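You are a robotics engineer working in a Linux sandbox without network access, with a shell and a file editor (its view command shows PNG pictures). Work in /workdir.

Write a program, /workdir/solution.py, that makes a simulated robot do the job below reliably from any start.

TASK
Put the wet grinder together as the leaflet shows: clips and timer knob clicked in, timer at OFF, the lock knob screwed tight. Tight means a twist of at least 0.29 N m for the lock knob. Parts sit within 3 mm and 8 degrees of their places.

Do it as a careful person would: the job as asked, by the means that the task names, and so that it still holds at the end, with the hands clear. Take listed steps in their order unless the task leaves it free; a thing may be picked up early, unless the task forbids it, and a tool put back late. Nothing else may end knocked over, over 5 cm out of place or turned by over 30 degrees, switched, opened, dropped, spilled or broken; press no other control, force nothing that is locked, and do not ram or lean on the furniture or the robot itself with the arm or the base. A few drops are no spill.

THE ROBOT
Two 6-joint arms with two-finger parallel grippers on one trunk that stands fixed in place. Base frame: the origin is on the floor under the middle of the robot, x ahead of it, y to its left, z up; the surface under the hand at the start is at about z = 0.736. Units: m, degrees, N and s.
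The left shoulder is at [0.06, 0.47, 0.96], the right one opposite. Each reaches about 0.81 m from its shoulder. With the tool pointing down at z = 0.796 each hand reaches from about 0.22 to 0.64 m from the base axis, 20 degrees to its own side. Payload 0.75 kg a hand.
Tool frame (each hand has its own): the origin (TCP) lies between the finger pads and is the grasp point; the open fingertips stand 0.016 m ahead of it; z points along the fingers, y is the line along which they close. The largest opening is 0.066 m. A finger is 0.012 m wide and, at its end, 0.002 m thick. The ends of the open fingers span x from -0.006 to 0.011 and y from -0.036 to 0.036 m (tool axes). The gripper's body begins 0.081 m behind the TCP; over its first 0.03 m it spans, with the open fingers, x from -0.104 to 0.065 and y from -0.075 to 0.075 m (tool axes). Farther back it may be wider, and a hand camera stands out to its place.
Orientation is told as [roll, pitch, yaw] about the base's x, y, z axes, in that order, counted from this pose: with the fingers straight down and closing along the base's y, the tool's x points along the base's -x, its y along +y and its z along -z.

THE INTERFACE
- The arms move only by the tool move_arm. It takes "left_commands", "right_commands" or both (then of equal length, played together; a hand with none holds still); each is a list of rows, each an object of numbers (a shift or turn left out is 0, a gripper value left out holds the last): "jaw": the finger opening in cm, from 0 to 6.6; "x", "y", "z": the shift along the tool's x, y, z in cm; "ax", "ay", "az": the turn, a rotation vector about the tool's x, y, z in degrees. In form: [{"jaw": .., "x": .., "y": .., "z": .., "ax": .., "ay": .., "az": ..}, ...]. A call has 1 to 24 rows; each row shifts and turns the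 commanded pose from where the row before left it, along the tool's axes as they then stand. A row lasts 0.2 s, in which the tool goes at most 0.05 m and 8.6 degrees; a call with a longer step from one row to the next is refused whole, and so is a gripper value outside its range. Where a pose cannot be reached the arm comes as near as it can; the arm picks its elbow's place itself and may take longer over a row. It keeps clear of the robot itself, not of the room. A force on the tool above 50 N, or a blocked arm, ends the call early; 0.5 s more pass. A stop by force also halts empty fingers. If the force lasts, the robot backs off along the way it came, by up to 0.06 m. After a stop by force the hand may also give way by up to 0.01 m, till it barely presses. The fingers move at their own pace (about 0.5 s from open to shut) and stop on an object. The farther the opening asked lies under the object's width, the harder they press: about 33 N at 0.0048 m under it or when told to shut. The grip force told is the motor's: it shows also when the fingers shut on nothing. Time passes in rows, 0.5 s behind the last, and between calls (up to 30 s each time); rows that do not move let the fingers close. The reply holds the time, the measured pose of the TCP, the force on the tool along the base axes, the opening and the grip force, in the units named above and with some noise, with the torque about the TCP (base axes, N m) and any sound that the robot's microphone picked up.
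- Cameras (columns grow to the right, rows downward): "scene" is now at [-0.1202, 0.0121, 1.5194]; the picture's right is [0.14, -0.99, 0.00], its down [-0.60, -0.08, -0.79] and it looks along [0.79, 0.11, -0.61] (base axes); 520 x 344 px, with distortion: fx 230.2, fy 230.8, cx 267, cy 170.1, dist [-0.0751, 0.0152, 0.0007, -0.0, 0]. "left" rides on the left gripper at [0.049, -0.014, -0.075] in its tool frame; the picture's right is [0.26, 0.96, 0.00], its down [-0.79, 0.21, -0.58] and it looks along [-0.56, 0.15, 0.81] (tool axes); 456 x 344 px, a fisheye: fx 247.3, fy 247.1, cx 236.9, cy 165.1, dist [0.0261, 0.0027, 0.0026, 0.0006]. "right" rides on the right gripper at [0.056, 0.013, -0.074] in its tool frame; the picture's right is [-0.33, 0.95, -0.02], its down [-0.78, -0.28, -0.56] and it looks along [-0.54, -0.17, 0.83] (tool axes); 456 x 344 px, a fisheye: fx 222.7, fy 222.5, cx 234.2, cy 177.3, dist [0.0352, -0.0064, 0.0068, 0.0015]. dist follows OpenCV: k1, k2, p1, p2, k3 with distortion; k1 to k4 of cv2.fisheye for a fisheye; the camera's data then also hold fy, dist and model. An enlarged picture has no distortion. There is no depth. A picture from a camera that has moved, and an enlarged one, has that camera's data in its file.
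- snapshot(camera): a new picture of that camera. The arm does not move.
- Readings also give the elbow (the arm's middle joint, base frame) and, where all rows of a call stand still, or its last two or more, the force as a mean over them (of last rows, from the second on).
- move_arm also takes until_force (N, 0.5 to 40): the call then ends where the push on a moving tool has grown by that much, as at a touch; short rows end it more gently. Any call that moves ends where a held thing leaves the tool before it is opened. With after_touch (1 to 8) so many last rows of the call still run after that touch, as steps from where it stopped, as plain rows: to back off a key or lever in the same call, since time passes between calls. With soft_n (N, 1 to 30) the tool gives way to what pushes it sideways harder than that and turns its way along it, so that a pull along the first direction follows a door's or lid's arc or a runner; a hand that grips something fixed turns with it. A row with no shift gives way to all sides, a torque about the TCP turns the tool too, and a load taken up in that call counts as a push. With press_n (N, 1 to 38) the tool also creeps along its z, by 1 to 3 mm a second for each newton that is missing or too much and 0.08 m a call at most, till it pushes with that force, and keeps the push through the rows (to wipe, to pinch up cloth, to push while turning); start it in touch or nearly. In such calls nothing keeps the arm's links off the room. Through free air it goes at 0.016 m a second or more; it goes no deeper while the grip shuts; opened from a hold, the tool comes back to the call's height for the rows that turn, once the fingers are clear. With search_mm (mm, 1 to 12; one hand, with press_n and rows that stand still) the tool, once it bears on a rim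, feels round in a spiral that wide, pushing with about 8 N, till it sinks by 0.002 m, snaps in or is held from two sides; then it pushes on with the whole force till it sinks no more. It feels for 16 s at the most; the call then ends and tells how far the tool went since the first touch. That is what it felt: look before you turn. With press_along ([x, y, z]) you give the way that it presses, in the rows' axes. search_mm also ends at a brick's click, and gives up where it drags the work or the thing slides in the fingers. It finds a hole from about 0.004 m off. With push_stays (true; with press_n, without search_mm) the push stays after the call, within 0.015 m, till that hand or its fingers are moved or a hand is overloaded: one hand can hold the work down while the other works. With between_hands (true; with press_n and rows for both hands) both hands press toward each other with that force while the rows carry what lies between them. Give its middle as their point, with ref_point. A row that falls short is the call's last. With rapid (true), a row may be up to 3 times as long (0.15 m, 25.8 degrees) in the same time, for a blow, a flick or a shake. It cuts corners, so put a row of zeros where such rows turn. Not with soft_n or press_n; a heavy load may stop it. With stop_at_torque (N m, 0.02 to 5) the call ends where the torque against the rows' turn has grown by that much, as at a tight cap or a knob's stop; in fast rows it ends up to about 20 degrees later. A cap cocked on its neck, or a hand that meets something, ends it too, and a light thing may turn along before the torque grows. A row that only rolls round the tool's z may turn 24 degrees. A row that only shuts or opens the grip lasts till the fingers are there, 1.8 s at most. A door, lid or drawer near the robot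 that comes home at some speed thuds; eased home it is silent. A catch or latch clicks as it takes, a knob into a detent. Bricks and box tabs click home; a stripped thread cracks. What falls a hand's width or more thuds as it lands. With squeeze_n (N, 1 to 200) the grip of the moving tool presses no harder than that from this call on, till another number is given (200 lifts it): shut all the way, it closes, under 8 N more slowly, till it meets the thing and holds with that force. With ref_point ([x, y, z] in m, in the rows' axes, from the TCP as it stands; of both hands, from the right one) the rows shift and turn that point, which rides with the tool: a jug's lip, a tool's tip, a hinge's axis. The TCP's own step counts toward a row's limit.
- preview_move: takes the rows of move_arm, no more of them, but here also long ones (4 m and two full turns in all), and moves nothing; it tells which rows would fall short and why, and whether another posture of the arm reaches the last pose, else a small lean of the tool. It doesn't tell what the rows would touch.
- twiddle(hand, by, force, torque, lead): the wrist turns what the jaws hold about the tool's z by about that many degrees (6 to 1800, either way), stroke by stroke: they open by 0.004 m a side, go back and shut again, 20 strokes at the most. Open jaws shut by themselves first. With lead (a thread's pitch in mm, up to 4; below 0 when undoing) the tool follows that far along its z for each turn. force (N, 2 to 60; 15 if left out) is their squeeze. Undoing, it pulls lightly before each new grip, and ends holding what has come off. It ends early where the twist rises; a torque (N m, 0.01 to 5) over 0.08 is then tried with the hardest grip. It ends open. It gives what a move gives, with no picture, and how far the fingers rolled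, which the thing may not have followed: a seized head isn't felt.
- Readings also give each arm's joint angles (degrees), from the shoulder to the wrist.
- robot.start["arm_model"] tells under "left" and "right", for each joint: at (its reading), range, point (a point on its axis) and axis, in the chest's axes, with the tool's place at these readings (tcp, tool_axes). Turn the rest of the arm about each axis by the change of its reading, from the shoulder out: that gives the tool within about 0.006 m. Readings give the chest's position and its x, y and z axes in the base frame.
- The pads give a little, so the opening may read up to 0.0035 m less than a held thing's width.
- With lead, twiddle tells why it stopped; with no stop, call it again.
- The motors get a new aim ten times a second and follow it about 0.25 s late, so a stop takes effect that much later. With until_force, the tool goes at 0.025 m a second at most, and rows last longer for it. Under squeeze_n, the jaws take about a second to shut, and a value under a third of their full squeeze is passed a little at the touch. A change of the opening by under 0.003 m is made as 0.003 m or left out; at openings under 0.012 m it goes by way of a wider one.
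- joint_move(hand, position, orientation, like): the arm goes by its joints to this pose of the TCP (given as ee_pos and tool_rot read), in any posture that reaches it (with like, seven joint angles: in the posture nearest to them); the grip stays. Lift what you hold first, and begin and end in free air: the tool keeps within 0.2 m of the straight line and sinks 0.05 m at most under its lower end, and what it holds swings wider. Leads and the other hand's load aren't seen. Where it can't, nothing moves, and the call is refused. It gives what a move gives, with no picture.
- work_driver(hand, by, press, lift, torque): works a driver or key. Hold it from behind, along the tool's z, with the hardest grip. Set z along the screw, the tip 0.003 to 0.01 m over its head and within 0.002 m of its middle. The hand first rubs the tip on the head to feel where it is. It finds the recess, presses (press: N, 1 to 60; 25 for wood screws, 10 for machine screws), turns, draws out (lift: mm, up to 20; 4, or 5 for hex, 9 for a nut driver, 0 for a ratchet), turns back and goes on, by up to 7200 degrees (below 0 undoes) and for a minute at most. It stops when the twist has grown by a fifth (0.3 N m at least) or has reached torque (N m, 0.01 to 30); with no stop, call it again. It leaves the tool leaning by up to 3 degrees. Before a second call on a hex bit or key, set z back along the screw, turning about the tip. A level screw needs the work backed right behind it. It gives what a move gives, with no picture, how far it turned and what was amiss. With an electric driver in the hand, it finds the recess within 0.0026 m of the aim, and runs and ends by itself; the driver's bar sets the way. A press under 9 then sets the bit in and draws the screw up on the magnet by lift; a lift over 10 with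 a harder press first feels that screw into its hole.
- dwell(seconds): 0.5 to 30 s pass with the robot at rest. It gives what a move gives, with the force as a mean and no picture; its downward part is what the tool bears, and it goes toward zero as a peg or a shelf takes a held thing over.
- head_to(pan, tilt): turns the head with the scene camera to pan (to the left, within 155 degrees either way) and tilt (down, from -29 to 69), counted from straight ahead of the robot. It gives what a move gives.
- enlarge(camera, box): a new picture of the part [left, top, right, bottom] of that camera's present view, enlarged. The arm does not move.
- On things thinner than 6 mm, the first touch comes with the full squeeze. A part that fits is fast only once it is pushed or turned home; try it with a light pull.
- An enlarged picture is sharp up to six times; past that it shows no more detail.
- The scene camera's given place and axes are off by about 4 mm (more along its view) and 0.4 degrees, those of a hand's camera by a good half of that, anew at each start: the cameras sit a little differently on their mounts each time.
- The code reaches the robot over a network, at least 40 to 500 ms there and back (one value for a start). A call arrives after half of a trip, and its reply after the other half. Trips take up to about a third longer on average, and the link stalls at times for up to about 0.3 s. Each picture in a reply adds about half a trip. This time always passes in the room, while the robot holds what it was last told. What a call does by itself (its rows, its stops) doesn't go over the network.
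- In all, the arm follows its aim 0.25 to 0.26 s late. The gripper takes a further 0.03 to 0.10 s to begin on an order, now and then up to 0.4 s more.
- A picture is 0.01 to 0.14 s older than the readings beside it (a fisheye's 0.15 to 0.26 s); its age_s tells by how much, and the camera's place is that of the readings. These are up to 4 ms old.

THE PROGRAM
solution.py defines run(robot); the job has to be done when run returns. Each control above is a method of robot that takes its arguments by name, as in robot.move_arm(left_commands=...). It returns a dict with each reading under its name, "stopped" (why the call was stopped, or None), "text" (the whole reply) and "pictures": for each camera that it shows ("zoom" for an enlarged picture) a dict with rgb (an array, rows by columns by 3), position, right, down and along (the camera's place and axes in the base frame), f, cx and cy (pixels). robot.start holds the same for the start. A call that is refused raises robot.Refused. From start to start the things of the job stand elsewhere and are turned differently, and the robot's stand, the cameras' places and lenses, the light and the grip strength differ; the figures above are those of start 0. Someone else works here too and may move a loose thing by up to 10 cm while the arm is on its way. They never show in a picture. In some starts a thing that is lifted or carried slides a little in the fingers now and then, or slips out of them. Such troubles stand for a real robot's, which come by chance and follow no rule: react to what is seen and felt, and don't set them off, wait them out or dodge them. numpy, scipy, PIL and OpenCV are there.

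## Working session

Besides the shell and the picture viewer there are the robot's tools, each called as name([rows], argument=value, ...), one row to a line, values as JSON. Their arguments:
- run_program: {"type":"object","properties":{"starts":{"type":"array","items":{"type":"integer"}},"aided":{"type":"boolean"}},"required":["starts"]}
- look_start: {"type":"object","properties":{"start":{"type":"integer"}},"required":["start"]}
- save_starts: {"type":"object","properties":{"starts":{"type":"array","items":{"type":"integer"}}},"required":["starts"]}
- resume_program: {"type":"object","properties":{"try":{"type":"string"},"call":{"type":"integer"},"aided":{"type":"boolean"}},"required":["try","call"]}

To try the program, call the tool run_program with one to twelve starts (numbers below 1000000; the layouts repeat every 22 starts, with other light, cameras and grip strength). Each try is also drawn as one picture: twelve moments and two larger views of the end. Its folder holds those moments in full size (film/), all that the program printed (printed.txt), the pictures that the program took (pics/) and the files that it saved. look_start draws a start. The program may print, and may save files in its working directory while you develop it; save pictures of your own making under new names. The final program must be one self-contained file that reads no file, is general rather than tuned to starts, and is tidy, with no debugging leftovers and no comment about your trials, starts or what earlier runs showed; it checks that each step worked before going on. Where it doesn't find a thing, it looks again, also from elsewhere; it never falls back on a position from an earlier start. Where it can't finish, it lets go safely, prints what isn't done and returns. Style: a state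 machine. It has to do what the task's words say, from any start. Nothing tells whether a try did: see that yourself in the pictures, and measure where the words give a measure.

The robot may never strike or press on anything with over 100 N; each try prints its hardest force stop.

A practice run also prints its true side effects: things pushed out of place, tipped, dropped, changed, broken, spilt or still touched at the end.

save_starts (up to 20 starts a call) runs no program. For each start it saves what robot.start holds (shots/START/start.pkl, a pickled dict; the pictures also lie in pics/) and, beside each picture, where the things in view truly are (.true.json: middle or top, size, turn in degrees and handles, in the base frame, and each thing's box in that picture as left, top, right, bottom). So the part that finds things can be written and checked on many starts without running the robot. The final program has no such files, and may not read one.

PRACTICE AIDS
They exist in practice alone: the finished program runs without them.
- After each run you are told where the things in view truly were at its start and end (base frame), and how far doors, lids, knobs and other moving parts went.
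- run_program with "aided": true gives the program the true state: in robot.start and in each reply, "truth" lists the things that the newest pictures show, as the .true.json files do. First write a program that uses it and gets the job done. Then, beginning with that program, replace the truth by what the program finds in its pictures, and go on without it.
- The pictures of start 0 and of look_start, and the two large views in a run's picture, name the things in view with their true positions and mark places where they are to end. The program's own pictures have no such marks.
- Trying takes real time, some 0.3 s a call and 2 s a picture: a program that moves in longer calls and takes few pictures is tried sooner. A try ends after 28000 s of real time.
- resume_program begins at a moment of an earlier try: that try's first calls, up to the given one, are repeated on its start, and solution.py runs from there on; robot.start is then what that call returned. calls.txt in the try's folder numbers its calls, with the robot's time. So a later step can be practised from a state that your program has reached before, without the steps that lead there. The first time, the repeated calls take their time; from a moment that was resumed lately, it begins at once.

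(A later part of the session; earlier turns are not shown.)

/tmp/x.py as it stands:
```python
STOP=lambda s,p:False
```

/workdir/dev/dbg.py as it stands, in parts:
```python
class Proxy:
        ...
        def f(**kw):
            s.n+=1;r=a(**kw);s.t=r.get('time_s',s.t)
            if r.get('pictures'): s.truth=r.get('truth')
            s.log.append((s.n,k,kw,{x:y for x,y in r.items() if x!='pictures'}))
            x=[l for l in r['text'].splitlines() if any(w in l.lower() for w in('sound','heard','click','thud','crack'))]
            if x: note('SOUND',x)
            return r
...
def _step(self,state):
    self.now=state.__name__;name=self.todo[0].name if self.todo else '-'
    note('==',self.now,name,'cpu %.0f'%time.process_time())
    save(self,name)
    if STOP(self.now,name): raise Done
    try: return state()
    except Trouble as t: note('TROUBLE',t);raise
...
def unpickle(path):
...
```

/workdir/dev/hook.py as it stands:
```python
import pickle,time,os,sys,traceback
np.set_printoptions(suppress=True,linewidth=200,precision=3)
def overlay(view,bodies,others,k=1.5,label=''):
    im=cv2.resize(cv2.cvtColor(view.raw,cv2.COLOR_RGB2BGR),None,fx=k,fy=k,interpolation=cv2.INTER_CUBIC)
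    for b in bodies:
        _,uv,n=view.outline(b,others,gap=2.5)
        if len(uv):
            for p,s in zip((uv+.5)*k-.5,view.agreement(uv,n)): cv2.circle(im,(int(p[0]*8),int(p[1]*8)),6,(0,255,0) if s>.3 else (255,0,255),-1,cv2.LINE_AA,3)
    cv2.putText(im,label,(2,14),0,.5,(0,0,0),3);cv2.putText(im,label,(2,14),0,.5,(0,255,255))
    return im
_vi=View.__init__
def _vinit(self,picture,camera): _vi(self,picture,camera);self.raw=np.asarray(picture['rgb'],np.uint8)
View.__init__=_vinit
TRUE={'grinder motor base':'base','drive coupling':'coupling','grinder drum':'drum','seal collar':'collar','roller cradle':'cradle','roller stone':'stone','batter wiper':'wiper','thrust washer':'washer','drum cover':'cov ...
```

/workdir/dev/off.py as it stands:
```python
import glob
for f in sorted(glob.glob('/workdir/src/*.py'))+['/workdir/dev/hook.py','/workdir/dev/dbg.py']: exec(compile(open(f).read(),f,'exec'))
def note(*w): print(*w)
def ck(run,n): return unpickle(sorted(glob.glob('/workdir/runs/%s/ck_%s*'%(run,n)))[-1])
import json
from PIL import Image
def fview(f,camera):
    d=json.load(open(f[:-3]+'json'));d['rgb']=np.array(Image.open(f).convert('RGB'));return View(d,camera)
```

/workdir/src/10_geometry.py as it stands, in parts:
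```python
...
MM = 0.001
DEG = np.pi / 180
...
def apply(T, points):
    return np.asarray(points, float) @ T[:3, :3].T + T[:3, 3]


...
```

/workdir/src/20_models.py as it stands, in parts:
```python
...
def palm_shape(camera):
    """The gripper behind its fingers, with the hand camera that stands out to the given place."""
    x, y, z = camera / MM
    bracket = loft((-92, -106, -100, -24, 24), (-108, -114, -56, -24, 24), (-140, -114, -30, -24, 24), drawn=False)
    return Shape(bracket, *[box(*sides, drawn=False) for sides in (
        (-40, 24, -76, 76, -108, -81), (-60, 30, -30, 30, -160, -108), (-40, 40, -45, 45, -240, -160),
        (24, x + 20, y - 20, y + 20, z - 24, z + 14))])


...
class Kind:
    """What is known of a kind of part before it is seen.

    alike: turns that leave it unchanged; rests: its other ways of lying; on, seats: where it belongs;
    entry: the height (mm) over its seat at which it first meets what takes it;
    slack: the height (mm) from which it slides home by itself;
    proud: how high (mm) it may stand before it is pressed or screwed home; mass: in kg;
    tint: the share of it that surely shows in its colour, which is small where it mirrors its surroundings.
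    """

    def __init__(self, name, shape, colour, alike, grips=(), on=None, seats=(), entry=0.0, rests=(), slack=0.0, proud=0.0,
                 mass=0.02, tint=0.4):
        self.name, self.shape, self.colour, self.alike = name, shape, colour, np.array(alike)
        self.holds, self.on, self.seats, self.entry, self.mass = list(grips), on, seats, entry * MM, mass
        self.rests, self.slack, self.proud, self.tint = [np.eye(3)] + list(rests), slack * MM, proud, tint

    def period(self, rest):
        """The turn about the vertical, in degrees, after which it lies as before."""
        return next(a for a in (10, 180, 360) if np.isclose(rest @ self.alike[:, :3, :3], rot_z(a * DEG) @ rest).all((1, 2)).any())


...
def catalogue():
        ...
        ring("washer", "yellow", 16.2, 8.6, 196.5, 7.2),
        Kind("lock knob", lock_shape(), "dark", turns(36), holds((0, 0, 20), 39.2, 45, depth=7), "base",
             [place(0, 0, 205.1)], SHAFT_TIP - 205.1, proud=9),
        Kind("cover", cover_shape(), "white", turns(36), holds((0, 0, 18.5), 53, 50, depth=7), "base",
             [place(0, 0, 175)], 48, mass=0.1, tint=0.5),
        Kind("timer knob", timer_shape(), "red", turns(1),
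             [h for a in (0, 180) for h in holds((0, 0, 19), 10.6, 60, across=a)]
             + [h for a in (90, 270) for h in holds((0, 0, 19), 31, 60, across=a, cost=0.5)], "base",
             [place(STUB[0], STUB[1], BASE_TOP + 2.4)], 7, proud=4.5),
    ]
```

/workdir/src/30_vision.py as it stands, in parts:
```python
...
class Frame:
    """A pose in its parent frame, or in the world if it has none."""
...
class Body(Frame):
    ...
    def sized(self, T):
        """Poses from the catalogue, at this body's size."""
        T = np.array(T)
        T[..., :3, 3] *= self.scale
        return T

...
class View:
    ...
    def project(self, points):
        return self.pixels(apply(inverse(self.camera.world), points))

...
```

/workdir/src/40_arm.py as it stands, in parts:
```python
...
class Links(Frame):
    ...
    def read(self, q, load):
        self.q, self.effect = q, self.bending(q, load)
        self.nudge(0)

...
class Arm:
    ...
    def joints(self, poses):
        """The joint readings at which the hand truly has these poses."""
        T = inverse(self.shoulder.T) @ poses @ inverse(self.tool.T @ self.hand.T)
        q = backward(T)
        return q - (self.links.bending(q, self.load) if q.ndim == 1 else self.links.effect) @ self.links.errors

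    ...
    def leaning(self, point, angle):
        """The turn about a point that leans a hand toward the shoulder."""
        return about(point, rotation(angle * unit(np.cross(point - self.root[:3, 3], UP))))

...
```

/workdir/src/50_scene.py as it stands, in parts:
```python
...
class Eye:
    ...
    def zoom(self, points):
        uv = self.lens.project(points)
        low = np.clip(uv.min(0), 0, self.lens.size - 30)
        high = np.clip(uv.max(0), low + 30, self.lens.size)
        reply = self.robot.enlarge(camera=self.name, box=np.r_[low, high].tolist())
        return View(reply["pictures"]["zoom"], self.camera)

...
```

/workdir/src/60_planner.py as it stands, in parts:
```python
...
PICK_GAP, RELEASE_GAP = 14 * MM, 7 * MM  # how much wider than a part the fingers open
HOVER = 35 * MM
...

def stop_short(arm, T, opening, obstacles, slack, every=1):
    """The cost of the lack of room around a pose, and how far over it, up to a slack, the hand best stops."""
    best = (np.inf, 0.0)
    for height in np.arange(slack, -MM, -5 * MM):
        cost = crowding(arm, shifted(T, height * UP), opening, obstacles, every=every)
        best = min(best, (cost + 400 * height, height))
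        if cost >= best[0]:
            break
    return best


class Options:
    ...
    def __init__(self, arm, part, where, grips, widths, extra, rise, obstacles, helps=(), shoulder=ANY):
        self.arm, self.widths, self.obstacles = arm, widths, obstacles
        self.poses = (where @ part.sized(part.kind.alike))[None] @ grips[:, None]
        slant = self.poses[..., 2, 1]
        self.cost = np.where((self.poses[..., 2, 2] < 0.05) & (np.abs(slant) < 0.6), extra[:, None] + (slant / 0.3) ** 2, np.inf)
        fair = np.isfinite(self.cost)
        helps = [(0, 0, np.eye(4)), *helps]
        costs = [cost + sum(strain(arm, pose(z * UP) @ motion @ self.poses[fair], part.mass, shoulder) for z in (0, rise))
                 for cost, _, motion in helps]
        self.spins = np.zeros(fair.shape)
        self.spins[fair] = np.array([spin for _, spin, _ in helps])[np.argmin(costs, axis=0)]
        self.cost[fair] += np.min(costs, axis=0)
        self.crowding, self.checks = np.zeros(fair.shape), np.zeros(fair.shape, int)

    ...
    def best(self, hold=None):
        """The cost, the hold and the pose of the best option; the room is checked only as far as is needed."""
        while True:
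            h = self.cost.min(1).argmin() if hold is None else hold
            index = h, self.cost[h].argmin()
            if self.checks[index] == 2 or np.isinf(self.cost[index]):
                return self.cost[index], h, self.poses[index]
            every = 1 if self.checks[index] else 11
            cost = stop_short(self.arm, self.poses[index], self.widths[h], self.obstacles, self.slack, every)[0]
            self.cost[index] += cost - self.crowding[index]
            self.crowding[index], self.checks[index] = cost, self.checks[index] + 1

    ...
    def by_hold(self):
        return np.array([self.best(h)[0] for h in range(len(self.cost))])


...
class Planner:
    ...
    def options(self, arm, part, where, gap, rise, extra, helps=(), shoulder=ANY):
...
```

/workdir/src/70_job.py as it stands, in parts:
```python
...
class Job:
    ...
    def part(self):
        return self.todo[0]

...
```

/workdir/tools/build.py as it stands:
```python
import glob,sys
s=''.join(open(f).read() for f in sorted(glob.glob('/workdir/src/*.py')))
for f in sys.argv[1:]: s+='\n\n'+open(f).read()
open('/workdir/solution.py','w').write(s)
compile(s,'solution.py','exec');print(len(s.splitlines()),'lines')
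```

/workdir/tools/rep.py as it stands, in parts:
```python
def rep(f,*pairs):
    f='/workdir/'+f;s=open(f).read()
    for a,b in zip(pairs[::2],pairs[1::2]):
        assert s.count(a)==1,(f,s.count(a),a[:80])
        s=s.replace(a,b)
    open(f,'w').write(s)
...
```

```bash
cd /workdir && grep -c TROUBLE runs/044*/log.txt | grep -v ':0'; cat runs/044*/printed.txt | sort | uniq -c; grep -h "plan drum" runs/044*/log.txt; cut -c1-170 runs/044_start32/log.txt | sed -n 1,75p
```

```text
runs/044_start23/log.txt:1
runs/044_start32/log.txt:7
runs/044_start33/log.txt:1
      9 no good hold brings the drum to its place
75 123s plan drum left 41.9 35.0 False 0.0
67 106s plan drum left 6.6 17.6 False 0.0
65 111s plan drum left 2.7 12.3 False 0.0
71 117s plan drum left 34.5 15.0 False 0.0
68 116s plan drum left 0.835 12.4 False 0.0
65 120s plan drum left 11.8 12.4 False 0.0
67 123s plan drum left 0.286 10.0 False 0.0
64 121s plan drum left 28.9 35.3 False 0.0
83 117s plan drum left 44.9 35.2 False 0.0
75 128s plan drum left 4.6 19.8 False 0.0
0 0s == survey coupling cpu 1
11 6s == calibrate coupling cpu 10
13 20s   look 4 base:0.77/40  base[-2.8, -0.2, 0.9]
15 24s   look 4 base:0.61/85  base[-1.6, -0.6, -0.9]
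17 28s   look 4 base:0.66/21  base[-1.3, -0.6, -0.6]
19 31s   look 7 base:0.78/262 coup:0.83/47 crad:0.33/192  base[-0.8, -1.0, -1.3] coup[-0.3, -1.3, -3.7]
23 40s   look 13 base:0.72/41 coup:0.76/78 crad:0.62/416  base[-0.6, -0.6, -1.1] coup[0.1, -0.9, -3.1]
25 44s   look 7 base:0.82/290 crad:0.63/499  base[0.1, -0.1, -1.0]
25 44s == pull_base coupling cpu 12
27 50s   look 4 base:0.84/230  base[0.3, -0.8, -0.4]
29 53s   look 3 base:0.84/435  base[0.1, -1.3, -0.4]
31 56s at grip [-0.1, 0.1, 1.6]
32 58s width 11.5 11.5
33 60s force [14.3, 1.7, -2.0] [31.6, 48.5, 60.9, 35.2, 54.5, -73.9]
35 62s   look 3 base:0.86/544  base[-0.3, -2.1, -0.5]
35 62s pulled right [-25.0, 0.7, 0.0] [-21.7, -1.6, -0.0] [-1.2, 0.8, 0.0] 0.349
36 66s force [7.6, -5.2, -1.1] [32.9, 48.3, 61.1, 36.7, 65.6, -90.9]
38 67s   look 3 base:0.91/274 drum:0.05/22  base[-0.4, 0.1, -0.6]
38 67s pulled right [-46.8, 1.6, 0.0] [-50.8, 3.1, -0.0] [0.223, 0.281, 0.0] 2.1
39 73s force [4.4, -6.8, -3.3] [37.5, 48.0, 61.2, 33.0, 79.8, -111.3]
41 74s   look 3 base:0.75/291  base[0.5, -1.5, -0.7]
41 74s pulled right [-75.9, 0.0, 0.0] [-75.8, -1.6, -0.0] [0.227, 0.867, 0.0] 3.0
42 78s force [9.2, -3.7, -2.5] [40.2, 47.7, 61.4, 30.0, 83.5, -117.5]
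44 79s   look 2 base:0.81/287  base[0.2, -0.6, -0.8]
44 79s pulled right [-25.0, 0.0, 0.0] [-25.8, -0.4, -0.0] [0.5, 1.0, 0.0] 3.6
47 83s   look 2 base:0.79/403  base[-0.1, -0.2, -0.6]
47 83s == pull_base coupling cpu 16
47 83s == choose coupling cpu 16
47 83s plan coupling right 1.6 35.0 False 0.0
47 83s == pick coupling cpu 17
49 88s   look 2 base:0.74/115 coup:0.88/183  base[-0.1, -0.0, -0.5] coup[-0.5, -0.6, -2.3]
51 92s at grip [0.889, 0.533, 0.637]
52 93s width 49.8 52.4
53 95s == carry coupling cpu 17
55 102s == align coupling cpu 17
56 102s   look 6 base:0.89/208 coup:0.79/165 crad:0.57/264  base[0.2, 0.1, -0.3] coup[1.7, -0.2, -0.1]
56 102s align [-0.3, -0.8, -2.2, 1.7, -2.7, 0.1] [0.2, -0.2, 1.3, 0.4, 3.1, -0.3]
58 106s == insert coupling cpu 18
59 108s insert 0 [0.6, 0.1, -5.1] [2.5, 2.7, 7.1]
60 112s insert 0 [0.288, 0.851, -0.31] [1.4, 1.5, 9.6]
60 112s == release coupling cpu 18
64 116s   look 5 base:0.83/799 coup:0.79/121 crad:0.40/158  base[-0.1, 0.2, -0.4] coup[0.1, -0.6, -0.3]
64 116s seated coupling True [-0.821, -0.148, -0.148, 0.045, 0.098, 0.037]
64 116s == choose coupling cpu 18
64 116s == tick_off coupling cpu 18
64 116s == choose drum cpu 18
64 116s == examine drum cpu 19
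66 122s TROUBLE no good hold brings the drum to its place
66 122s == recover drum cpu 19
70 126s   look 2 base:0.82/251  base[-0.8, 0.3, -0.5]
70 126s == choose drum cpu 19
70 126s == find drum cpu 19
71 126s   look 2 base:0.82/251  base[-0.8, 0.1, -0.5]
73 126s == choose drum cpu 19
73 126s == examine drum cpu 20
73 126s TROUBLE no good hold brings the drum to its place
73 126s == recover drum cpu 20
77 134s   look 2 base:0.83/251  base[-0.7, 0.2, -0.5]
77 134s == choose drum cpu 20
77 134s == find drum cpu 20
78 134s   look 2 base:0.82/251  base[-0.8, 0.0, -0.5]
80 134s == choose drum cpu 20
80 134s == examine drum cpu 21
80 134s TROUBLE no good hold brings the drum to its place
80 134s == recover drum cpu 21
84 141s   look 2 base:0.82/251  base[-0.7, 0.2, -0.5]
84 141s == choose drum cpu 21
84 141s == find drum cpu 21
85 141s   look 2 base:0.82/251  base[-0.7, 0.0, -0.5]
89 141s == choose drum cpu 22
89 141s == examine drum cpu 22
89 141s TROUBLE no good hold brings the drum to its place
89 141s == recover drum cpu 22
93 149s   look 2 base:0.83/251  base[-0.7, 0.1, -0.5]
93 149s == choose drum cpu 22
```

```bash
cd /workdir && grep -n -A8 "def palm_shape" /tmp/src_043/20_models.py; grep -n -A9 "def strain" /tmp/src_043/60_planner.py; grep -h "plan drum" runs/043*/log.txt; cat > /tmp/t.py <<'E'
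exec(open('/workdir/dev/off.py').read())
def note(*w):pass
for s in (23,26,30,31,32,33,28):
    J=unpickle(sorted(glob.glob('/workdir/runs/044_start%d/ck_*choose_drum*'%s))[0])
    S=J.scene;p=J.part;P=J.planner;arm=J.arms[0]
    own=np.array([h.cost for h in p.kind.holds])
    p.seat=Frame(p.sized(p.kind.seats)[0],S.base)
    t=P.options(arm,p,p.world,PICK_GAP,HOVER,0*own,[(3,0,arm.leaning(p.at,12*DEG))]);t0=t.cost.min(1);t1=t.by_hold()
    o=P.options(arm,p,p.seat.world,RELEASE_GAP,p.entry+7*MM,own);o0=o.cost.min(1);o1=o.by_hold()
    h=(t1+o1).argmin();f=P.fouling[arm,p.kind]
    print(s,p.at,S.base.at,'h',h,'foul',f[h].round(1),'take',t0[h].round(1),t1[h].round(1),'seat',o0[h].round(1),o1[h].round(1),'q take',(arm.joints(t.best(h)[2])/DEG).round(),'seat',(arm.joints(o.best(h)[2])/DEG).round())
    if s==23: print(f.round(1))
E
python /tmp/t.py
```

```text
15:def palm_shape(camera):
16-    """The gripper behind its fingers, with the hand camera that stands out to the given place."""
17-    x, y, z = camera / MM
18-    bracket = loft((-92, -106, -100, -24, 24), (-108, -114, -56, -24, 24), (-140, -114, -30, -24, 24), drawn=False)
19-    return Shape(bracket, *[box(*sides, drawn=False) for sides in (
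20-        (-40, 24, -76, 76, -108, -81), (-60, 30, -30, 30, -160, -108), (-40, 40, -45, 45, -240, -160),
21-        (24, x + 12, y - 12, y + 12, z - 24, z + 8))])
22-
23-
17:def strain(arm, poses, mass, shoulder=ANY):
18-    """How awkward hand poses are for an arm whose shoulder should stay in a range; infinite where it does not reach them."""
19-    q = arm.joints(poses)
20-    _, _, elbow, roll, pitch, spin = np.moveaxis(np.abs(q) / DEG, -1, 0)
21-    cost = ((0.12 + mass) * (np.maximum(56 - elbow, 0) / 10) ** 2 + (np.maximum(44 - elbow, 0) / 8) ** 2
22-            + 0.2 * (roll / 70) ** 2 + 0.2 * (np.maximum(28 - pitch, 0) / 8) ** 2 + 0.25 * (spin / 140) ** 4)
23-    cost = cost + np.minimum(0.6 * np.abs(q[..., 1] - np.clip(q[..., 1], *shoulder)) / DEG, 5)
24-    return np.where(leeway(q) > 1.5 * DEG, cost, np.inf)
25-
26-
108 151s plan drum left 11.9 24.7 False 0.0
71 124s plan drum left 6.9 32.3 False 0.0
64 103s plan drum left 1.8 27.9 False 0.0
67 112s plan drum left 2.2 35.4 False 0.0
136 262s plan drum left 1.4 24.9 False 0.0
117 209s plan drum left 0.473 17.4 False 0.0
65 110s plan drum left 2.0 19.7 False 0.0
64 118s plan drum left 1.3 20.0 False 0.0
70 115s plan drum left 1.7 32.2 False 0.0
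80 131s plan drum left 0.288 9.9 False 0.0
23 [0.41  0.317 0.748] [ 0.429 -0.007  0.738] h 2 foul 1.9 take 1.9 1.9 seat 3.1 38.0 q take [-22.  46.  78.  -1.  94.  -2.] seat [-59.  38.  75.  33.  47. 118.]
[159.7 193.6   1.9   0.    0.    0.    0.    0.    0.    0.    0.    0.    0.    0.    0.    0.    0.    0.    0.    0.    0.    0.4  15.9 298.5 206.4 430.6   inf   inf   inf  58.6   inf 143.  335.5]
26 [0.396 0.333 0.745] [0.424 0.003 0.736] h 22 foul 12.7 take 12.7 12.7 seat 21.6 21.7 q take [-17.  18. 126. -22.  28.  66.] seat [-52.  43.  60.   1.  62.   5.]
30 [0.322 0.398 0.752] [0.405 0.087 0.743] h 20 foul 0.0 take 0.0 0.0 seat 0.1 0.2 q take [-11.   5. 143. -15.  26.  59.] seat [-48.  30.  81.   1.  59.   4.]
31 [0.379 0.296 0.75 ] [ 0.413 -0.018  0.741] h 2 foul 4.8 take 4.8 4.8 seat 5.9 23.4 q take [-27.  42.  85.  -2.  90.  -4.] seat [ -45.   39.   72.  -34.   52. -112.]
32 [0.417 0.165 0.751] [ 0.387 -0.065  0.741] h 1 foul 88.7 take 88.8 88.8 seat 90.1 209.5 q take [-30.  55.  60. -24.  93. -39.] seat [ -52.   40.   71.  -30.   41. -124.]
33 [0.479 0.319 0.755] [0.462 0.008 0.747] h 2 foul 0.7 take 0.7 0.7 seat 1.9 42.7 q take [-16.  56.  56.  -9. 101. -16.] seat [-57.  38.  74.  32.  43. 122.]
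28 [0.371 0.332 0.753] [0.417 0.013 0.744] h 21 foul 1.2 take 1.3 1.3 seat 10.5 10.5 q take [-26.  13. 130.  11.  27. -38.] seat [-52.  43.  59.   1.  67.  -6.]
```

```bash
cd /workdir; ls runs/043_start22/film runs/043_start22/*.png; python - <<'E'
from PIL import Image
im=Image.open('/workdir/start0/pics/000_scene.png');print(im.size)
E
```

```text
runs/043_start22/film.png
runs/043_start22/leaflet.png

runs/043_start22/film:
00_0s.png
01_48s.png
02_86s.png
03_147s.png
04_206s.png
05_329s.png
06_456s.png
07_672s.png
08_787s.png
09_970s.png
10_1144s.png
11_1391s.png
(520, 344)
```

View /workdir/start0/pics/000_scene.png

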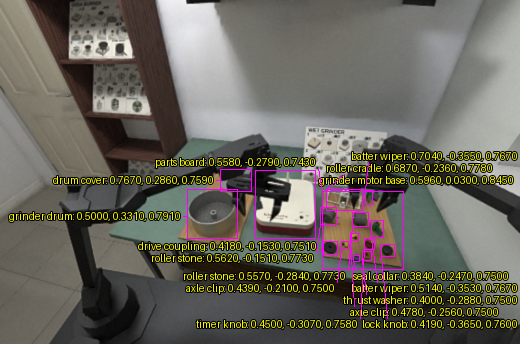

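```bash
cd /workdir && cat > /tmp/t.py <<'E'
exec(open('/workdir/dev/off.py').read())
tiles=[]
for s in (23,33,26,30):
    f=sorted(glob.glob('/workdir/runs/044_start%d/ck_*align_drum*'%s))[0];J=unpickle(f);n=int(os.path.basename(f)[3:6])
    pics=sorted(glob.glob('/workdir/runs/044_start%d/pics/*zoom.png'%s))
    g=[p for p in pics if int(os.path.basename(p)[:3])>n]
    print(n,[os.path.basename(p) for p in pics[-4:]])
    v=fview(g[0] if g else pics[-1],J.scene.head.camera);arm=J.arms[0]
    k=3;im=cv2.resize(cv2.cvtColor(v.raw,cv2.COLOR_RGB2BGR),None,fx=k,fy=k,interpolation=cv2.INTER_CUBIC)
    im=(255*(im/255.)**0.5).astype(np.uint8)
    c=arm.camera.T[:3,3]
    for r,z1,col in ((12,8,(0,255,0)),(20,14,(0,0,255))):
        P=np.array([(x,y,z) for x in (c[0]-r*MM,c[0]+r*MM) for y in (c[1]-r*MM,c[1]+r*MM) for z in (c[2]-24*MM,c[2]+z1*MM)])
        for u in v.project(apply(arm.hand.world,P)): cv2.circle(im,tuple(((u+.5)*k).astype(int)),2,col,-1)
    u=((v.project(arm.camera.at)+.5)*k).astype(int);cv2.circle(im,tuple(u),3,(0,255,255),-1)
    im=cv2.copyMakeBorder(im,220,220,220,220,0);tiles.append(im[u[1]:u[1]+440,u[0]:u[0]+440])
cv2.imwrite('/tmp/m.jpg',np.vstack([np.hstack(tiles[:2]),np.hstack(tiles[2:])]))
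E
python /tmp/t.py
```

```text
88 ['091_zoom.png', '092_zoom.png', '093_zoom.png', '112_zoom.png']
96 ['098_zoom.png', '099_zoom.png', '117_zoom.png', '119_zoom.png']
88 ['111_zoom.png', '123_zoom.png', '124_zoom.png', '126_zoom.png']
82 ['105_zoom.png', '117_zoom.png', '118_zoom.png', '119_zoom.png']
```

View /tmp/m.jpg

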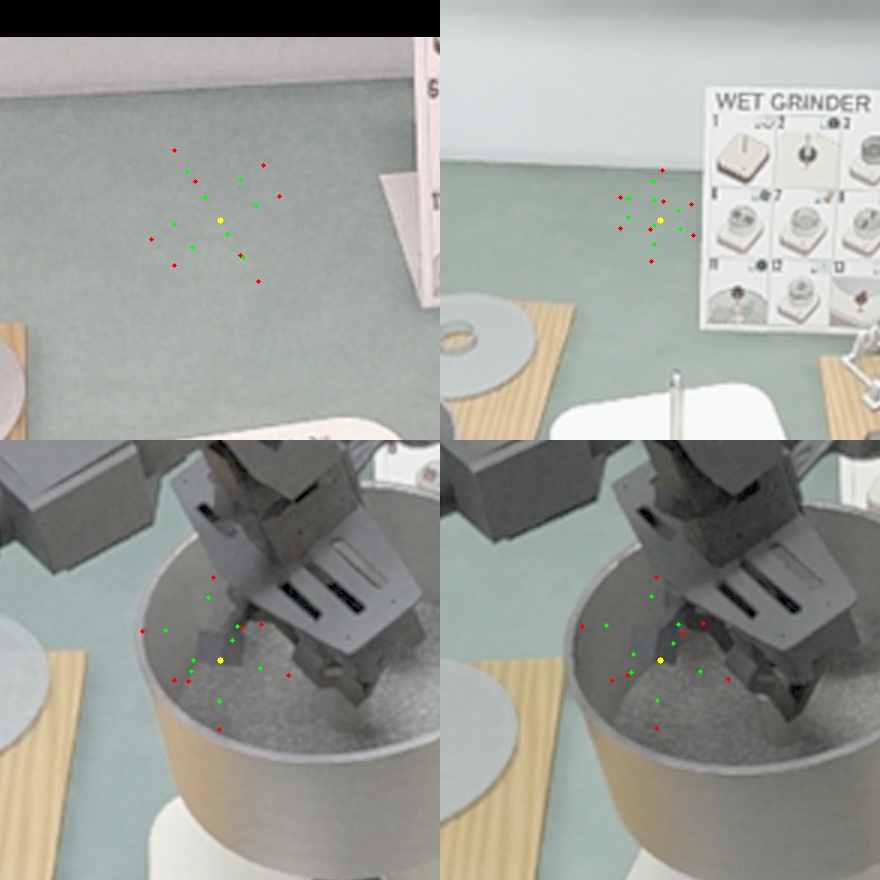

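```bash
cd /workdir && PYTHONPATH=tools python - <<'E'
from rep import *
rep('src/20_models.py',"(24, x + 20, y - 20, y + 20, z - 24, z + 14)","(24, x + 12, y - 12, y + 12, z - 24, z + 8)",
"""which is small where it mirrors its surroundings.
""","""which is small where it mirrors its surroundings;
    berth: the room (mm) that the gripper's body needs around it while it handles the part.
""",
"mass=0.02, tint=0.4):","mass=0.02, tint=0.4, berth=5.0):",
"""        self.rests, self.slack, self.proud, self.tint = [np.eye(3)] + list(rests), slack * MM, proud, tint
""","""        self.rests, self.slack, self.proud, self.tint = [np.eye(3)] + list(rests), slack * MM, proud, tint
        self.berth = berth * MM
""",
"BASE_TOP + 2.4)], 7, proud=4.5)","BASE_TOP + 2.4)], 7, proud=4.5, berth=12)")
rep('src/60_planner.py',"def stop_short(arm, T, opening, obstacles, slack, every=1):","def stop_short(arm, T, opening, obstacles, slack, berth=5 * MM, every=1):",
"opening, obstacles, every=every)","opening, obstacles, berth, every)",
"self.arm, self.widths, self.obstacles = arm, widths, obstacles","self.arm, self.widths, self.obstacles, self.berth = arm, widths, obstacles, part.kind.berth",
"self.obstacles, self.slack, every)[0]","self.obstacles, self.slack, self.berth, every)[0]")
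E
time RUN=042 bash tools/simall.sh | sed -e 's/ crad.*cove/ .. cove/'
```

```text
0 D [0.6, 0.625] coup:r1.1/35 drum:l1.4/22 coll:r0.8/25 .. cove:l2.0/45 time:r0.6/25
1 D [0.599, 0.592] coup:r1.4/35 drum:l1.9/22 coll:r0.4/20 .. cove:l0.6/30 time:r7.1/15> time:l2.1/40
2 D [0.6, 0.598] coup:r1.3/35 drum:l2.3/35 coll:r0.4/20 .. cove:l0.4/25 time:r0.6/20
3 D [0.57, 0.617] coup:r1.2/35 drum:l0.5/17 coll:r0.7/25 .. cove:l1.0/35 time:r0.4/15
4 D [0.595, 0.6] coup:r1.4/35 drum:l2.4/20 coll:r0.4/20 .. cove:l0.4/25 time:r0.6/25
5 D [0.566, 0.594] coup:r1.4/35 drum:l0.4/17 coll:r0.4/20 .. cove:l0.1/15 time:r0.5/20
6 D [0.585, 0.601] coup:r1.3/35 drum:l1.5/20 coll:r0.5/20 .. cove:l0.3/20 time:r0.4/15
7 D [0.599, 0.579] coup:r1.3/35 drum:l1.7/32 coll:r0.3/15 .. cove:l0.4/20 time:r7.4/5> time:l2.4/45
8 D [0.512, 0.654] coup:r1.2/35 drum:l0.3/7 coll:r1.4/35 .. cove:l0.0/5 time:r0.4/15
9 D [0.602, 0.573] coup:r1.5/35 drum:l2.4/25 coll:r0.4/15 .. cove:l0.4/25 time:r0.5/15
10 D [0.624, 0.521] coup:r1.6/35 drum:l6.6/32 coll:r0.0/5 .. cove:l2.5/50 time:r0.4/20
11 D [0.62, 0.615] coup:r1.3/35 drum:l2.4/28 coll:r0.8/25 .. cove:l0.9/35 time:r0.6/20
real	4m35.838s
user	8m48.876s
sys	0m1.771s
```

```bash
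cd /workdir && sed -i "s/'cpu %.0f'%time.process_time())/'cpu %.0f mem %d'%(time.process_time(),__import__('resource').getrusage(0).ru_maxrss>>10))/" dev/dbg.py && python tools/build.py dev/hook.py dev/dbg.py /tmp/x.py
```

```text
2652 lines
```

run_program(starts=[23,25,29,30,32,33,44], aided=true)

```text
start 23: the program ran to its end; ended at 965 s after 465 calls; force stops 0; side effects: none; picture: runs/045_start23/film.png
truly, at the start (base frame, m): grinder motor base middle [0.552, 0.001, 0.847], turned 101.0 degrees; drive coupling middle [0.389, -0.302, 0.754], turned -85.0 degrees; grinder drum middle [0.405, 0.322, 0.793], turned 167.0 degrees; seal collar middle [0.489, -0.312, 0.753], turned 4.0 degrees; roller cradle middle [0.688, -0.251, 0.78], turned -126.0 degrees; roller stone middle [0.552, -0.254, 0.776], turned -76.0 degrees; batter wiper middle [0.709, -0.368, 0.769], turned 136.0 degrees; roller stone middle [0.573, -0.351, 0.775], turned 104.0 degrees; batter wiper middle [0.587, -0.411, 0.769], turned 87.0 degrees; thrust washer middle [0.439, -0.411, 0.752], turned 4.0 degrees; drum cover middle [0.682, 0.271, 0.761], turned 150.0 degrees; axle clip middle [0.443, -0.353, 0.753], turned -46.0 degrees; axle clip middle [0.545, -0.443, 0.753], turned 51.0 degrees; lock knob middle [0.438, -0.49, 0.762], turned 125.0 degrees; timer knob middle [0.508, -0.374, 0.76], turned 121.0 degrees; parts board middle [0.572, -0.347, 0.745], turned -76.0 degrees
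truly, at the end (base frame, m): grinder motor base middle [0.442, 0.003, 0.847], turned 101.0 degrees; grinder drum middle [0.42, -0.001, 0.877], turned 88.0 degrees; seal collar middle [0.421, -0.001, 0.886], turned 16.0 degrees; roller cradle middle [0.421, -0.001, 0.885], turned 101.0 degrees; roller stone middle [0.43, -0.046, 0.874], turned 101.0 degrees; batter wiper middle [0.482, 0.011, 0.882], turned -79.0 degrees; roller stone middle [0.412, 0.045, 0.874], turned 101.0 degrees; batter wiper middle [0.359, -0.012, 0.882], turned 101.0 degrees; pressure sleeve middle [0.528, 0.381, 0.758], turned -163.0 degrees; thrust washer middle [0.439, -0.411, 0.752], turned 4.0 degrees; drum cover middle [0.682, 0.271, 0.761], turned 150.0 degrees; axle clip middle [0.407, 0.072, 0.892], turned -79.0 degrees; axle clip middle [0.435, -0.073, 0.892], turned 104.0 degrees; lock knob middle [0.438, -0.49, 0.762], turned 125.0 degrees; timer knob middle [0.508, -0.374, 0.76], turned 121.0 degrees
the fingers did not get hold of the wiper
no good hold brings the sleeve to its place
no good hold brings the sleeve to its place
no good hold brings the sleeve to its place
no good hold brings the sleeve to its place
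no good hold brings the sleeve to its place
no good hold brings the sleeve to its place
no good hold brings the sleeve to its place
no good hold brings the sleeve to its place
no good hold brings the sleeve to its place
no good hold brings the sleeve to its place
no good hold brings the sleeve to its place
Not put on: sleeve, washer, lock knob, cover, timer knob
left: ['sleeve']

start 25: the program ran to its end; ended at 980 s after 508 calls; force stops 0; side effects: none; picture: runs/045_start25/film.png
truly, at the start (base frame, m): grinder motor base middle [0.494, 0.064, 0.842], turned -95.0 degrees; drive coupling middle [0.353, -0.15, 0.751], turned -120.0 degrees; grinder drum middle [0.415, 0.338, 0.788], turned 175.0 degrees; seal collar middle [0.431, -0.219, 0.75], turned 115.0 degrees; roller cradle middle [0.615, -0.176, 0.777], turned -112.0 degrees; roller stone middle [0.502, -0.141, 0.773], turned 90.0 degrees; batter wiper middle [0.636, -0.309, 0.766], turned -58.0 degrees; roller stone middle [0.506, -0.248, 0.773], turned 94.0 degrees; batter wiper middle [0.533, -0.322, 0.766], turned 124.0 degrees; pressure sleeve middle [0.606, 0.347, 0.754], turned -131.0 degrees; thrust washer middle [0.348, -0.293, 0.75], turned -64.0 degrees; drum cover middle [0.731, 0.309, 0.757], turned -74.0 degrees; axle clip middle [0.415, -0.151, 0.757], turned 103.0 degrees; axle clip middle [0.354, -0.235, 0.75], turned -158.0 degrees; lock knob middle [0.371, -0.386, 0.759], turned 3.0 degrees; timer knob middle [0.415, -0.281, 0.757], turned -51.0 degrees
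truly, at the end (base frame, m): grinder motor base middle [0.399, 0.037, 0.842], turned -99.0 degrees; grinder drum middle [0.419, 0.034, 0.871], turned 131.0 degrees; seal collar middle [0.42, 0.034, 0.879], turned 76.0 degrees; roller cradle middle [0.42, 0.034, 0.879], turned -98.0 degrees; roller stone middle [0.414, -0.01, 0.867], turned -98.0 degrees; batter wiper middle [0.48, 0.025, 0.876], turned -98.0 degrees; roller stone middle [0.426, 0.079, 0.867], turned 82.0 degrees; batter wiper middle [0.359, 0.043, 0.876], turned 81.0 degrees; pressure sleeve middle [0.42, 0.034, 0.919], turned 179.0 degrees; thrust washer middle [0.419, 0.034, 0.933], turned -114.0 degrees; drum cover middle [0.42, 0.033, 0.92], turned -111.0 degrees; axle clip middle [0.43, 0.105, 0.885], turned 81.0 degrees; axle clip middle [0.409, -0.036, 0.885], turned 80.0 degrees; lock knob middle [0.42, 0.034, 0.951], turned 137.0 degrees; timer knob middle [0.293, -0.01, 0.83], turned -99.0 degrees
The grinder is put together.
left: []

start 29: the program ran to its end; ended at 1261 s after 841 calls; force stops 1, the hardest at 64 N; side effects: none; picture: runs/045_start29/film.png
truly, at the start (base frame, m): grinder motor base middle [0.574, 0.039, 0.842], turned 86.0 degrees; drive coupling middle [0.418, -0.191, 0.752], turned 61.0 degrees; grinder drum middle [0.397, 0.275, 0.79], turned 10.0 degrees; seal collar middle [0.416, -0.268, 0.751], turned 128.0 degrees; roller cradle middle [0.681, -0.268, 0.777], turned -81.0 degrees; roller stone middle [0.569, -0.224, 0.774], turned 89.0 degrees; batter wiper middle [0.676, -0.412, 0.767], turned 173.0 degrees; roller stone middle [0.555, -0.31, 0.773], turned 82.0 degrees; batter wiper middle [0.481, -0.332, 0.767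], turned 49.0 degrees; pressure sleeve middle [0.529, 0.416, 0.756], turned -174.0 degrees; thrust washer middle [0.389, -0.3, 0.751], turned -71.0 degrees; drum cover middle [0.629, 0.339, 0.759], turned -143.0 degrees; axle clip middle [0.485, -0.211, 0.758], turned 34.0 degrees; axle clip middle [0.454, -0.224, 0.751], turned 52.0 degrees; lock knob middle [0.402, -0.381, 0.76], turned 76.0 degrees; timer knob middle [0.447, -0.352, 0.758], turned -13.0 degrees
truly, at the end (base frame, m): grinder motor base middle [0.477, 0.021, 0.842], turned 91.0 degrees; grinder drum middle [0.458, 0.02, 0.87], turned -9.0 degrees; roller cradle middle [0.457, 0.021, 0.878], turned 44.0 degrees; roller stone middle [0.489, 0.052, 0.867], turned 44.0 degrees; batter wiper middle [0.676, -0.412, 0.767], turned 173.0 degrees; roller stone middle [0.426, -0.009, 0.867], turned -136.0 degrees; batter wiper middle [0.481, -0.332, 0.767], turned 49.0 degrees; pressure sleeve middle [0.529, 0.416, 0.756], turned -174.0 degrees; thrust washer middle [0.389, -0.3, 0.751], turned -71.0 degrees; drum cover middle [0.629, 0.339, 0.759], turned -143.0 degrees; axle clip middle [0.508, 0.07, 0.885], turned -136.0 degrees; lock knob middle [0.402, -0.381, 0.76], turned 76.0 degrees; timer knob middle [0.447, -0.352, 0.758], turned -13.0 degrees; parts board middle [0.522, 0.323, 0.742], turned -76.0 degrees
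the left arm was stopped: stopped in row 6 (left hand): the force on the tool passed its limit at 64 N (the readings are from after the stop); the commanded pose is now the measured one
the clip is not to be seen
the clip is not to be seen
the clip is not to be seen
the clip is not to be seen
the clip is not to be seen
the clip is not to be seen
the clip is not to be seen
the clip is not to be seen
the clip is not to be seen
the clip is not to be seen
the clip is not to be seen
Not put on: clip, wiper, wiper, sleeve, washer, lock knob, cover, timer knob
left: ['clip']

start 30: the program ran to its end; ended at 1328 s after 728 calls; force stops 0; side effects: none; picture: runs/045_start30/film.png
truly, at the start (base frame, m): grinder motor base middle [0.497, 0.112, 0.855], turned -98.0 degrees; drive coupling middle [0.358, -0.126, 0.761], turned 24.0 degrees; grinder drum middle [0.321, 0.399, 0.8], turned -99.0 degrees; seal collar middle [0.336, -0.192, 0.76], turned -81.0 degrees; roller cradle middle [0.645, -0.142, 0.788], turned -169.0 degrees; roller stone middle [0.515, -0.098, 0.783], turned 95.0 degrees; batter wiper middle [0.595, -0.259, 0.777], turned -146.0 degrees; roller stone middle [0.526, -0.195, 0.783], turned -85.0 degrees; batter wiper middle [0.518, -0.266, 0.777], turned -89.0 degrees; pressure sleeve middle [0.507, 0.493, 0.765], turned 1.0 degrees; thrust washer middle [0.346, -0.24, 0.76], turned 54.0 degrees; drum cover middle [0.624, 0.417, 0.768], turned 46.0 degrees; axle clip middle [0.441, -0.11, 0.767], turned 23.0 degrees; axle clip middle [0.435, -0.148, 0.76], turned 124.0 degrees; lock knob middle [0.372, -0.323, 0.77], turned -164.0 degrees; timer knob middle [0.42, -0.249, 0.768], turned 15.0 degrees
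truly, at the end (base frame, m): grinder motor base middle [0.388, 0.093, 0.855], turned -101.0 degrees; grinder drum middle [0.409, 0.089, 0.884], turned -134.0 degrees; seal collar middle [0.409, 0.088, 0.893], turned 8.0 degrees; roller cradle middle [0.408, 0.088, 0.893], turned -118.0 degrees; roller stone middle [0.388, 0.05, 0.881], turned 61.0 degrees; batter wiper middle [0.595, -0.259, 0.777], turned -146.0 degrees; roller stone middle [0.429, 0.126, 0.881], turned 62.0 degrees; batter wiper middle [0.518, -0.266, 0.777], turned -89.0 degrees; pressure sleeve middle [0.507, 0.493, 0.765], turned 1.0 degrees; thrust washer middle [0.346, -0.24, 0.76], turned 54.0 degrees; drum cover middle [0.624, 0.417, 0.768], turned 46.0 degrees; axle clip middle [0.446, 0.158, 0.885], turned -120.0 degrees; lock knob middle [0.372, -0.323, 0.77], turned -164.0 degrees; timer knob middle [0.42, -0.249, 0.768], turned 15.0 degrees; parts board middle [0.493, 0.403, 0.751], turned -85.0 degrees
the clip is not to be seen
the clip is not to be seen
the clip is not to be seen
the clip is not to be seen
the clip is not to be seen
the clip is not to be seen
the clip is not to be seen
the clip is not to be seen
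the clip is not to be seen
the clip is not to be seen
the clip is not to be seen
Not put on: clip, clip, wiper, wiper, sleeve, washer, lock knob, cover, timer knob
left: ['clip']

start 32: the program ran to its end; ended at 1145 s after 539 calls; force stops 0; side effects: none; picture: runs/045_start32/film.png
truly, at the start (base frame, m): grinder motor base middle [0.532, -0.067, 0.852], turned -90.0 degrees; drive coupling middle [0.289, -0.261, 0.758], turned -79.0 degrees; grinder drum middle [0.417, 0.165, 0.796], turned -160.0 degrees; seal collar middle [0.399, -0.34, 0.757], turned -58.0 degrees; roller cradle middle [0.587, -0.307, 0.784], turned -89.0 degrees; roller stone middle [0.476, -0.287, 0.78], turned 92.0 degrees; batter wiper middle [0.575, -0.447, 0.773], turned -107.0 degrees; roller stone middle [0.48, -0.366, 0.78], turned 87.0 degrees; batter wiper middle [0.453, -0.462, 0.773], turned -15.0 degrees; pressure sleeve middle [0.542, 0.299, 0.761], turned -18.0 degrees; thrust washer middle [0.336, -0.428, 0.756], turned 48.0 degrees; drum cover middle [0.742, 0.2, 0.764], turned 23.0 degrees; axle clip middle [0.419, -0.266, 0.757], turned 96.0 degrees; axle clip middle [0.312, -0.387, 0.757], turned 136.0 degrees; lock knob middle [0.28, -0.474, 0.756], turned 120.0 degrees; timer knob middle [0.382, -0.433, 0.764], turned 40.0 degrees
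truly, at the end (base frame, m): grinder motor base middle [0.37, -0.066, 0.852], turned -87.0 degrees; grinder drum middle [0.392, -0.065, 0.882], turned -137.0 degrees; roller cradle middle [0.391, -0.066, 0.891], turned -88.0 degrees; roller stone middle [0.389, -0.02, 0.879], turned -87.0 degrees; batter wiper middle [0.455, -0.063, 0.888], turned -87.0 degrees; roller stone middle [0.393, -0.112, 0.879], turned 93.0 degrees; batter wiper middle [0.328, -0.069, 0.888], turned 93.0 degrees; pressure sleeve middle [0.392, -0.065, 0.933], turned -24.0 degrees; thrust washer middle [0.392, -0.065, 0.947], turned 31.0 degrees; drum cover middle [0.742, 0.2, 0.764], turned 23.0 degrees; axle clip middle [0.388, 0.009, 0.898], turned -92.0 degrees; axle clip middle [0.395, -0.14, 0.898], turned 89.0 degrees; lock knob middle [0.392, -0.065, 0.966], turned 163.0 degrees; timer knob middle [0.382, -0.433, 0.764], turned 40.0 degrees; parts board middle [0.48, -0.389, 0.749], turned -88.0 degrees
the right arm was stopped: out of reach
the right arm was stopped: out of reach
the left arm does not reach that far
the left arm does not reach that far
the left arm does not reach that far
the left arm does not reach that far
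the left arm does not reach that far
the left arm does not reach that far
the left arm does not reach that far
the left arm does not reach that far
the left arm does not reach that far
the left arm does not reach that far
the left arm does not reach that far
Not put on: cover, timer knob
left: ['cover']

start 33: the program ran to its end; ended at 1640 s after 1209 calls; force stops 0; side effects: none; picture: runs/045_start33/film.png
truly, at the start (base frame, m): grinder motor base middle [0.596, -0.011, 0.853], turned -83.0 degrees; drive coupling middle [0.359, -0.193, 0.76], turned 165.0 degrees; grinder drum middle [0.48, 0.319, 0.799], turned -44.0 degrees; seal collar middle [0.349, -0.269, 0.759], turned 68.0 degrees; roller cradle middle [0.651, -0.256, 0.786], turned -149.0 degrees; roller stone middle [0.52, -0.213, 0.782], turned 90.0 degrees; batter wiper middle [0.603, -0.367, 0.776], turned -175.0 degrees; roller stone middle [0.519, -0.306, 0.782], turned 90.0 degrees; batter wiper middle [0.516, -0.383, 0.776], turned -80.0 degrees; thrust washer middle [0.374, -0.339, 0.759], turned -29.0 degrees; drum cover middle [0.725, 0.28, 0.767], turned -136.0 degrees; axle clip middle [0.45, -0.187, 0.759], turned 94.0 degrees; axle clip middle [0.416, -0.228, 0.759], turned 102.0 degrees; lock knob middle [0.354, -0.398, 0.768], turned -10.0 degrees; timer knob middle [0.431, -0.374, 0.766], turned 67.0 degrees; parts board middle [0.518, -0.302, 0.752], turned -90.0 degrees
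truly, at the end (base frame, m): grinder motor base middle [0.436, 0.003, 0.853], turned -80.0 degrees; grinder drum middle [0.457, 0.006, 0.882], turned -110.0 degrees; roller cradle middle [0.457, 0.007, 0.89], turned -80.0 degrees; roller stone middle [0.448, 0.052, 0.878], turned 100.0 degrees; batter wiper middle [0.518, 0.018, 0.887], turned -80.0 degrees; roller stone middle [0.465, -0.038, 0.879], turned 100.0 degrees; batter wiper middle [0.395, -0.003, 0.887], turned 100.0 degrees; pressure sleeve middle [0.457, 0.006, 0.931], turned 37.0 degrees; thrust washer middle [0.457, 0.007, 0.945], turned 62.0 degrees; drum cover middle [0.457, 0.006, 0.932], turned -171.0 degrees; axle clip middle [0.469, -0.065, 0.897], turned 99.0 degrees; axle clip middle [0.444, 0.079, 0.897], turned -80.0 degrees; lock knob middle [0.457, 0.007, 0.963], turned -86.0 degrees; timer knob middle [0.351, -0.077, 0.84], turned -80.0 degrees; parts board middle [0.518, -0.302, 0.752], turned -90.0 degrees
the collar is not where it was
the cover has come off
the cover is not to be seen
the cover is not to be seen
the cover is not to be seen
the cover is not to be seen
the cover is not to be seen
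the cover is not to be seen
the cover is not to be seen
the cover is not to be seen
the cover is not to be seen
the cover is not to be seen
Not put on: cover
left: ['cover']

start 44: the program ran to its end; ended at 1154 s after 628 calls; force stops 1, the hardest at 50 N; side effects: none; picture: runs/045_start44/film.png
truly, at the start (base frame, m): grinder motor base middle [0.596, 0.03, 0.845], turned -89.0 degrees; drive coupling middle [0.418, -0.153, 0.751], turned 49.0 degrees; grinder drum middle [0.5, 0.331, 0.791], turned 11.0 degrees; seal collar middle [0.384, -0.247, 0.75], turned -4.0 degrees; roller cradle middle [0.687, -0.236, 0.778], turned 76.0 degrees; roller stone middle [0.562, -0.151, 0.773], turned 152.0 degrees; batter wiper middle [0.704, -0.355, 0.767], turned 80.0 degrees; roller stone middle [0.557, -0.284, 0.773], turned 85.0 degrees; batter wiper middle [0.514, -0.353, 0.767], turned 113.0 degrees; thrust washer middle [0.4, -0.288, 0.75], turned -83.0 degrees; drum cover middle [0.767, 0.286, 0.759], turned -15.0 degrees; axle clip middle [0.439, -0.21, 0.75], turned 93.0 degrees; axle clip middle [0.478, -0.256, 0.75], turned -153.0 degrees; lock knob middle [0.419, -0.365, 0.76], turned -104.0 degrees; timer knob middle [0.45, -0.307, 0.758], turned 152.0 degrees; parts board middle [0.558, -0.279, 0.743], turned -93.0 degrees
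truly, at the end (base frame, m): grinder motor base middle [0.433, 0.012, 0.845], turned -91.0 degrees; grinder drum middle [0.455, 0.011, 0.875], turned 1.0 degrees; seal collar middle [0.455, 0.012, 0.883], turned -35.0 degrees; roller cradle middle [0.455, 0.011, 0.883], turned 87.0 degrees; roller stone middle [0.453, -0.035, 0.871], turned -93.0 degrees; batter wiper middle [0.393, 0.014, 0.88], turned 87.0 degrees; roller stone middle [0.457, 0.058, 0.871], turned 87.0 degrees; batter wiper middle [0.517, 0.008, 0.88], turned -94.0 degrees; pressure sleeve middle [0.455, 0.011, 0.924], turned 128.0 degrees; thrust washer middle [0.454, 0.011, 0.939], turned -97.0 degrees; drum cover middle [0.455, 0.011, 0.925], turned -19.0 degrees; axle clip middle [0.458, 0.085, 0.89], turned -93.0 degrees; axle clip middle [0.452, -0.062, 0.89], turned 87.0 degrees; lock knob middle [0.454, 0.011, 0.957], turned -72.0 degrees; timer knob middle [0.332, -0.051, 0.833], turned -91.0 degrees
the wiper does not go into its place
the left arm was stopped: stopped in row 6 (left hand): the held thing left the tool; the commanded pose is now the measured one
the cover has slipped out of the fingers
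The grinder is put together.
left: []
```

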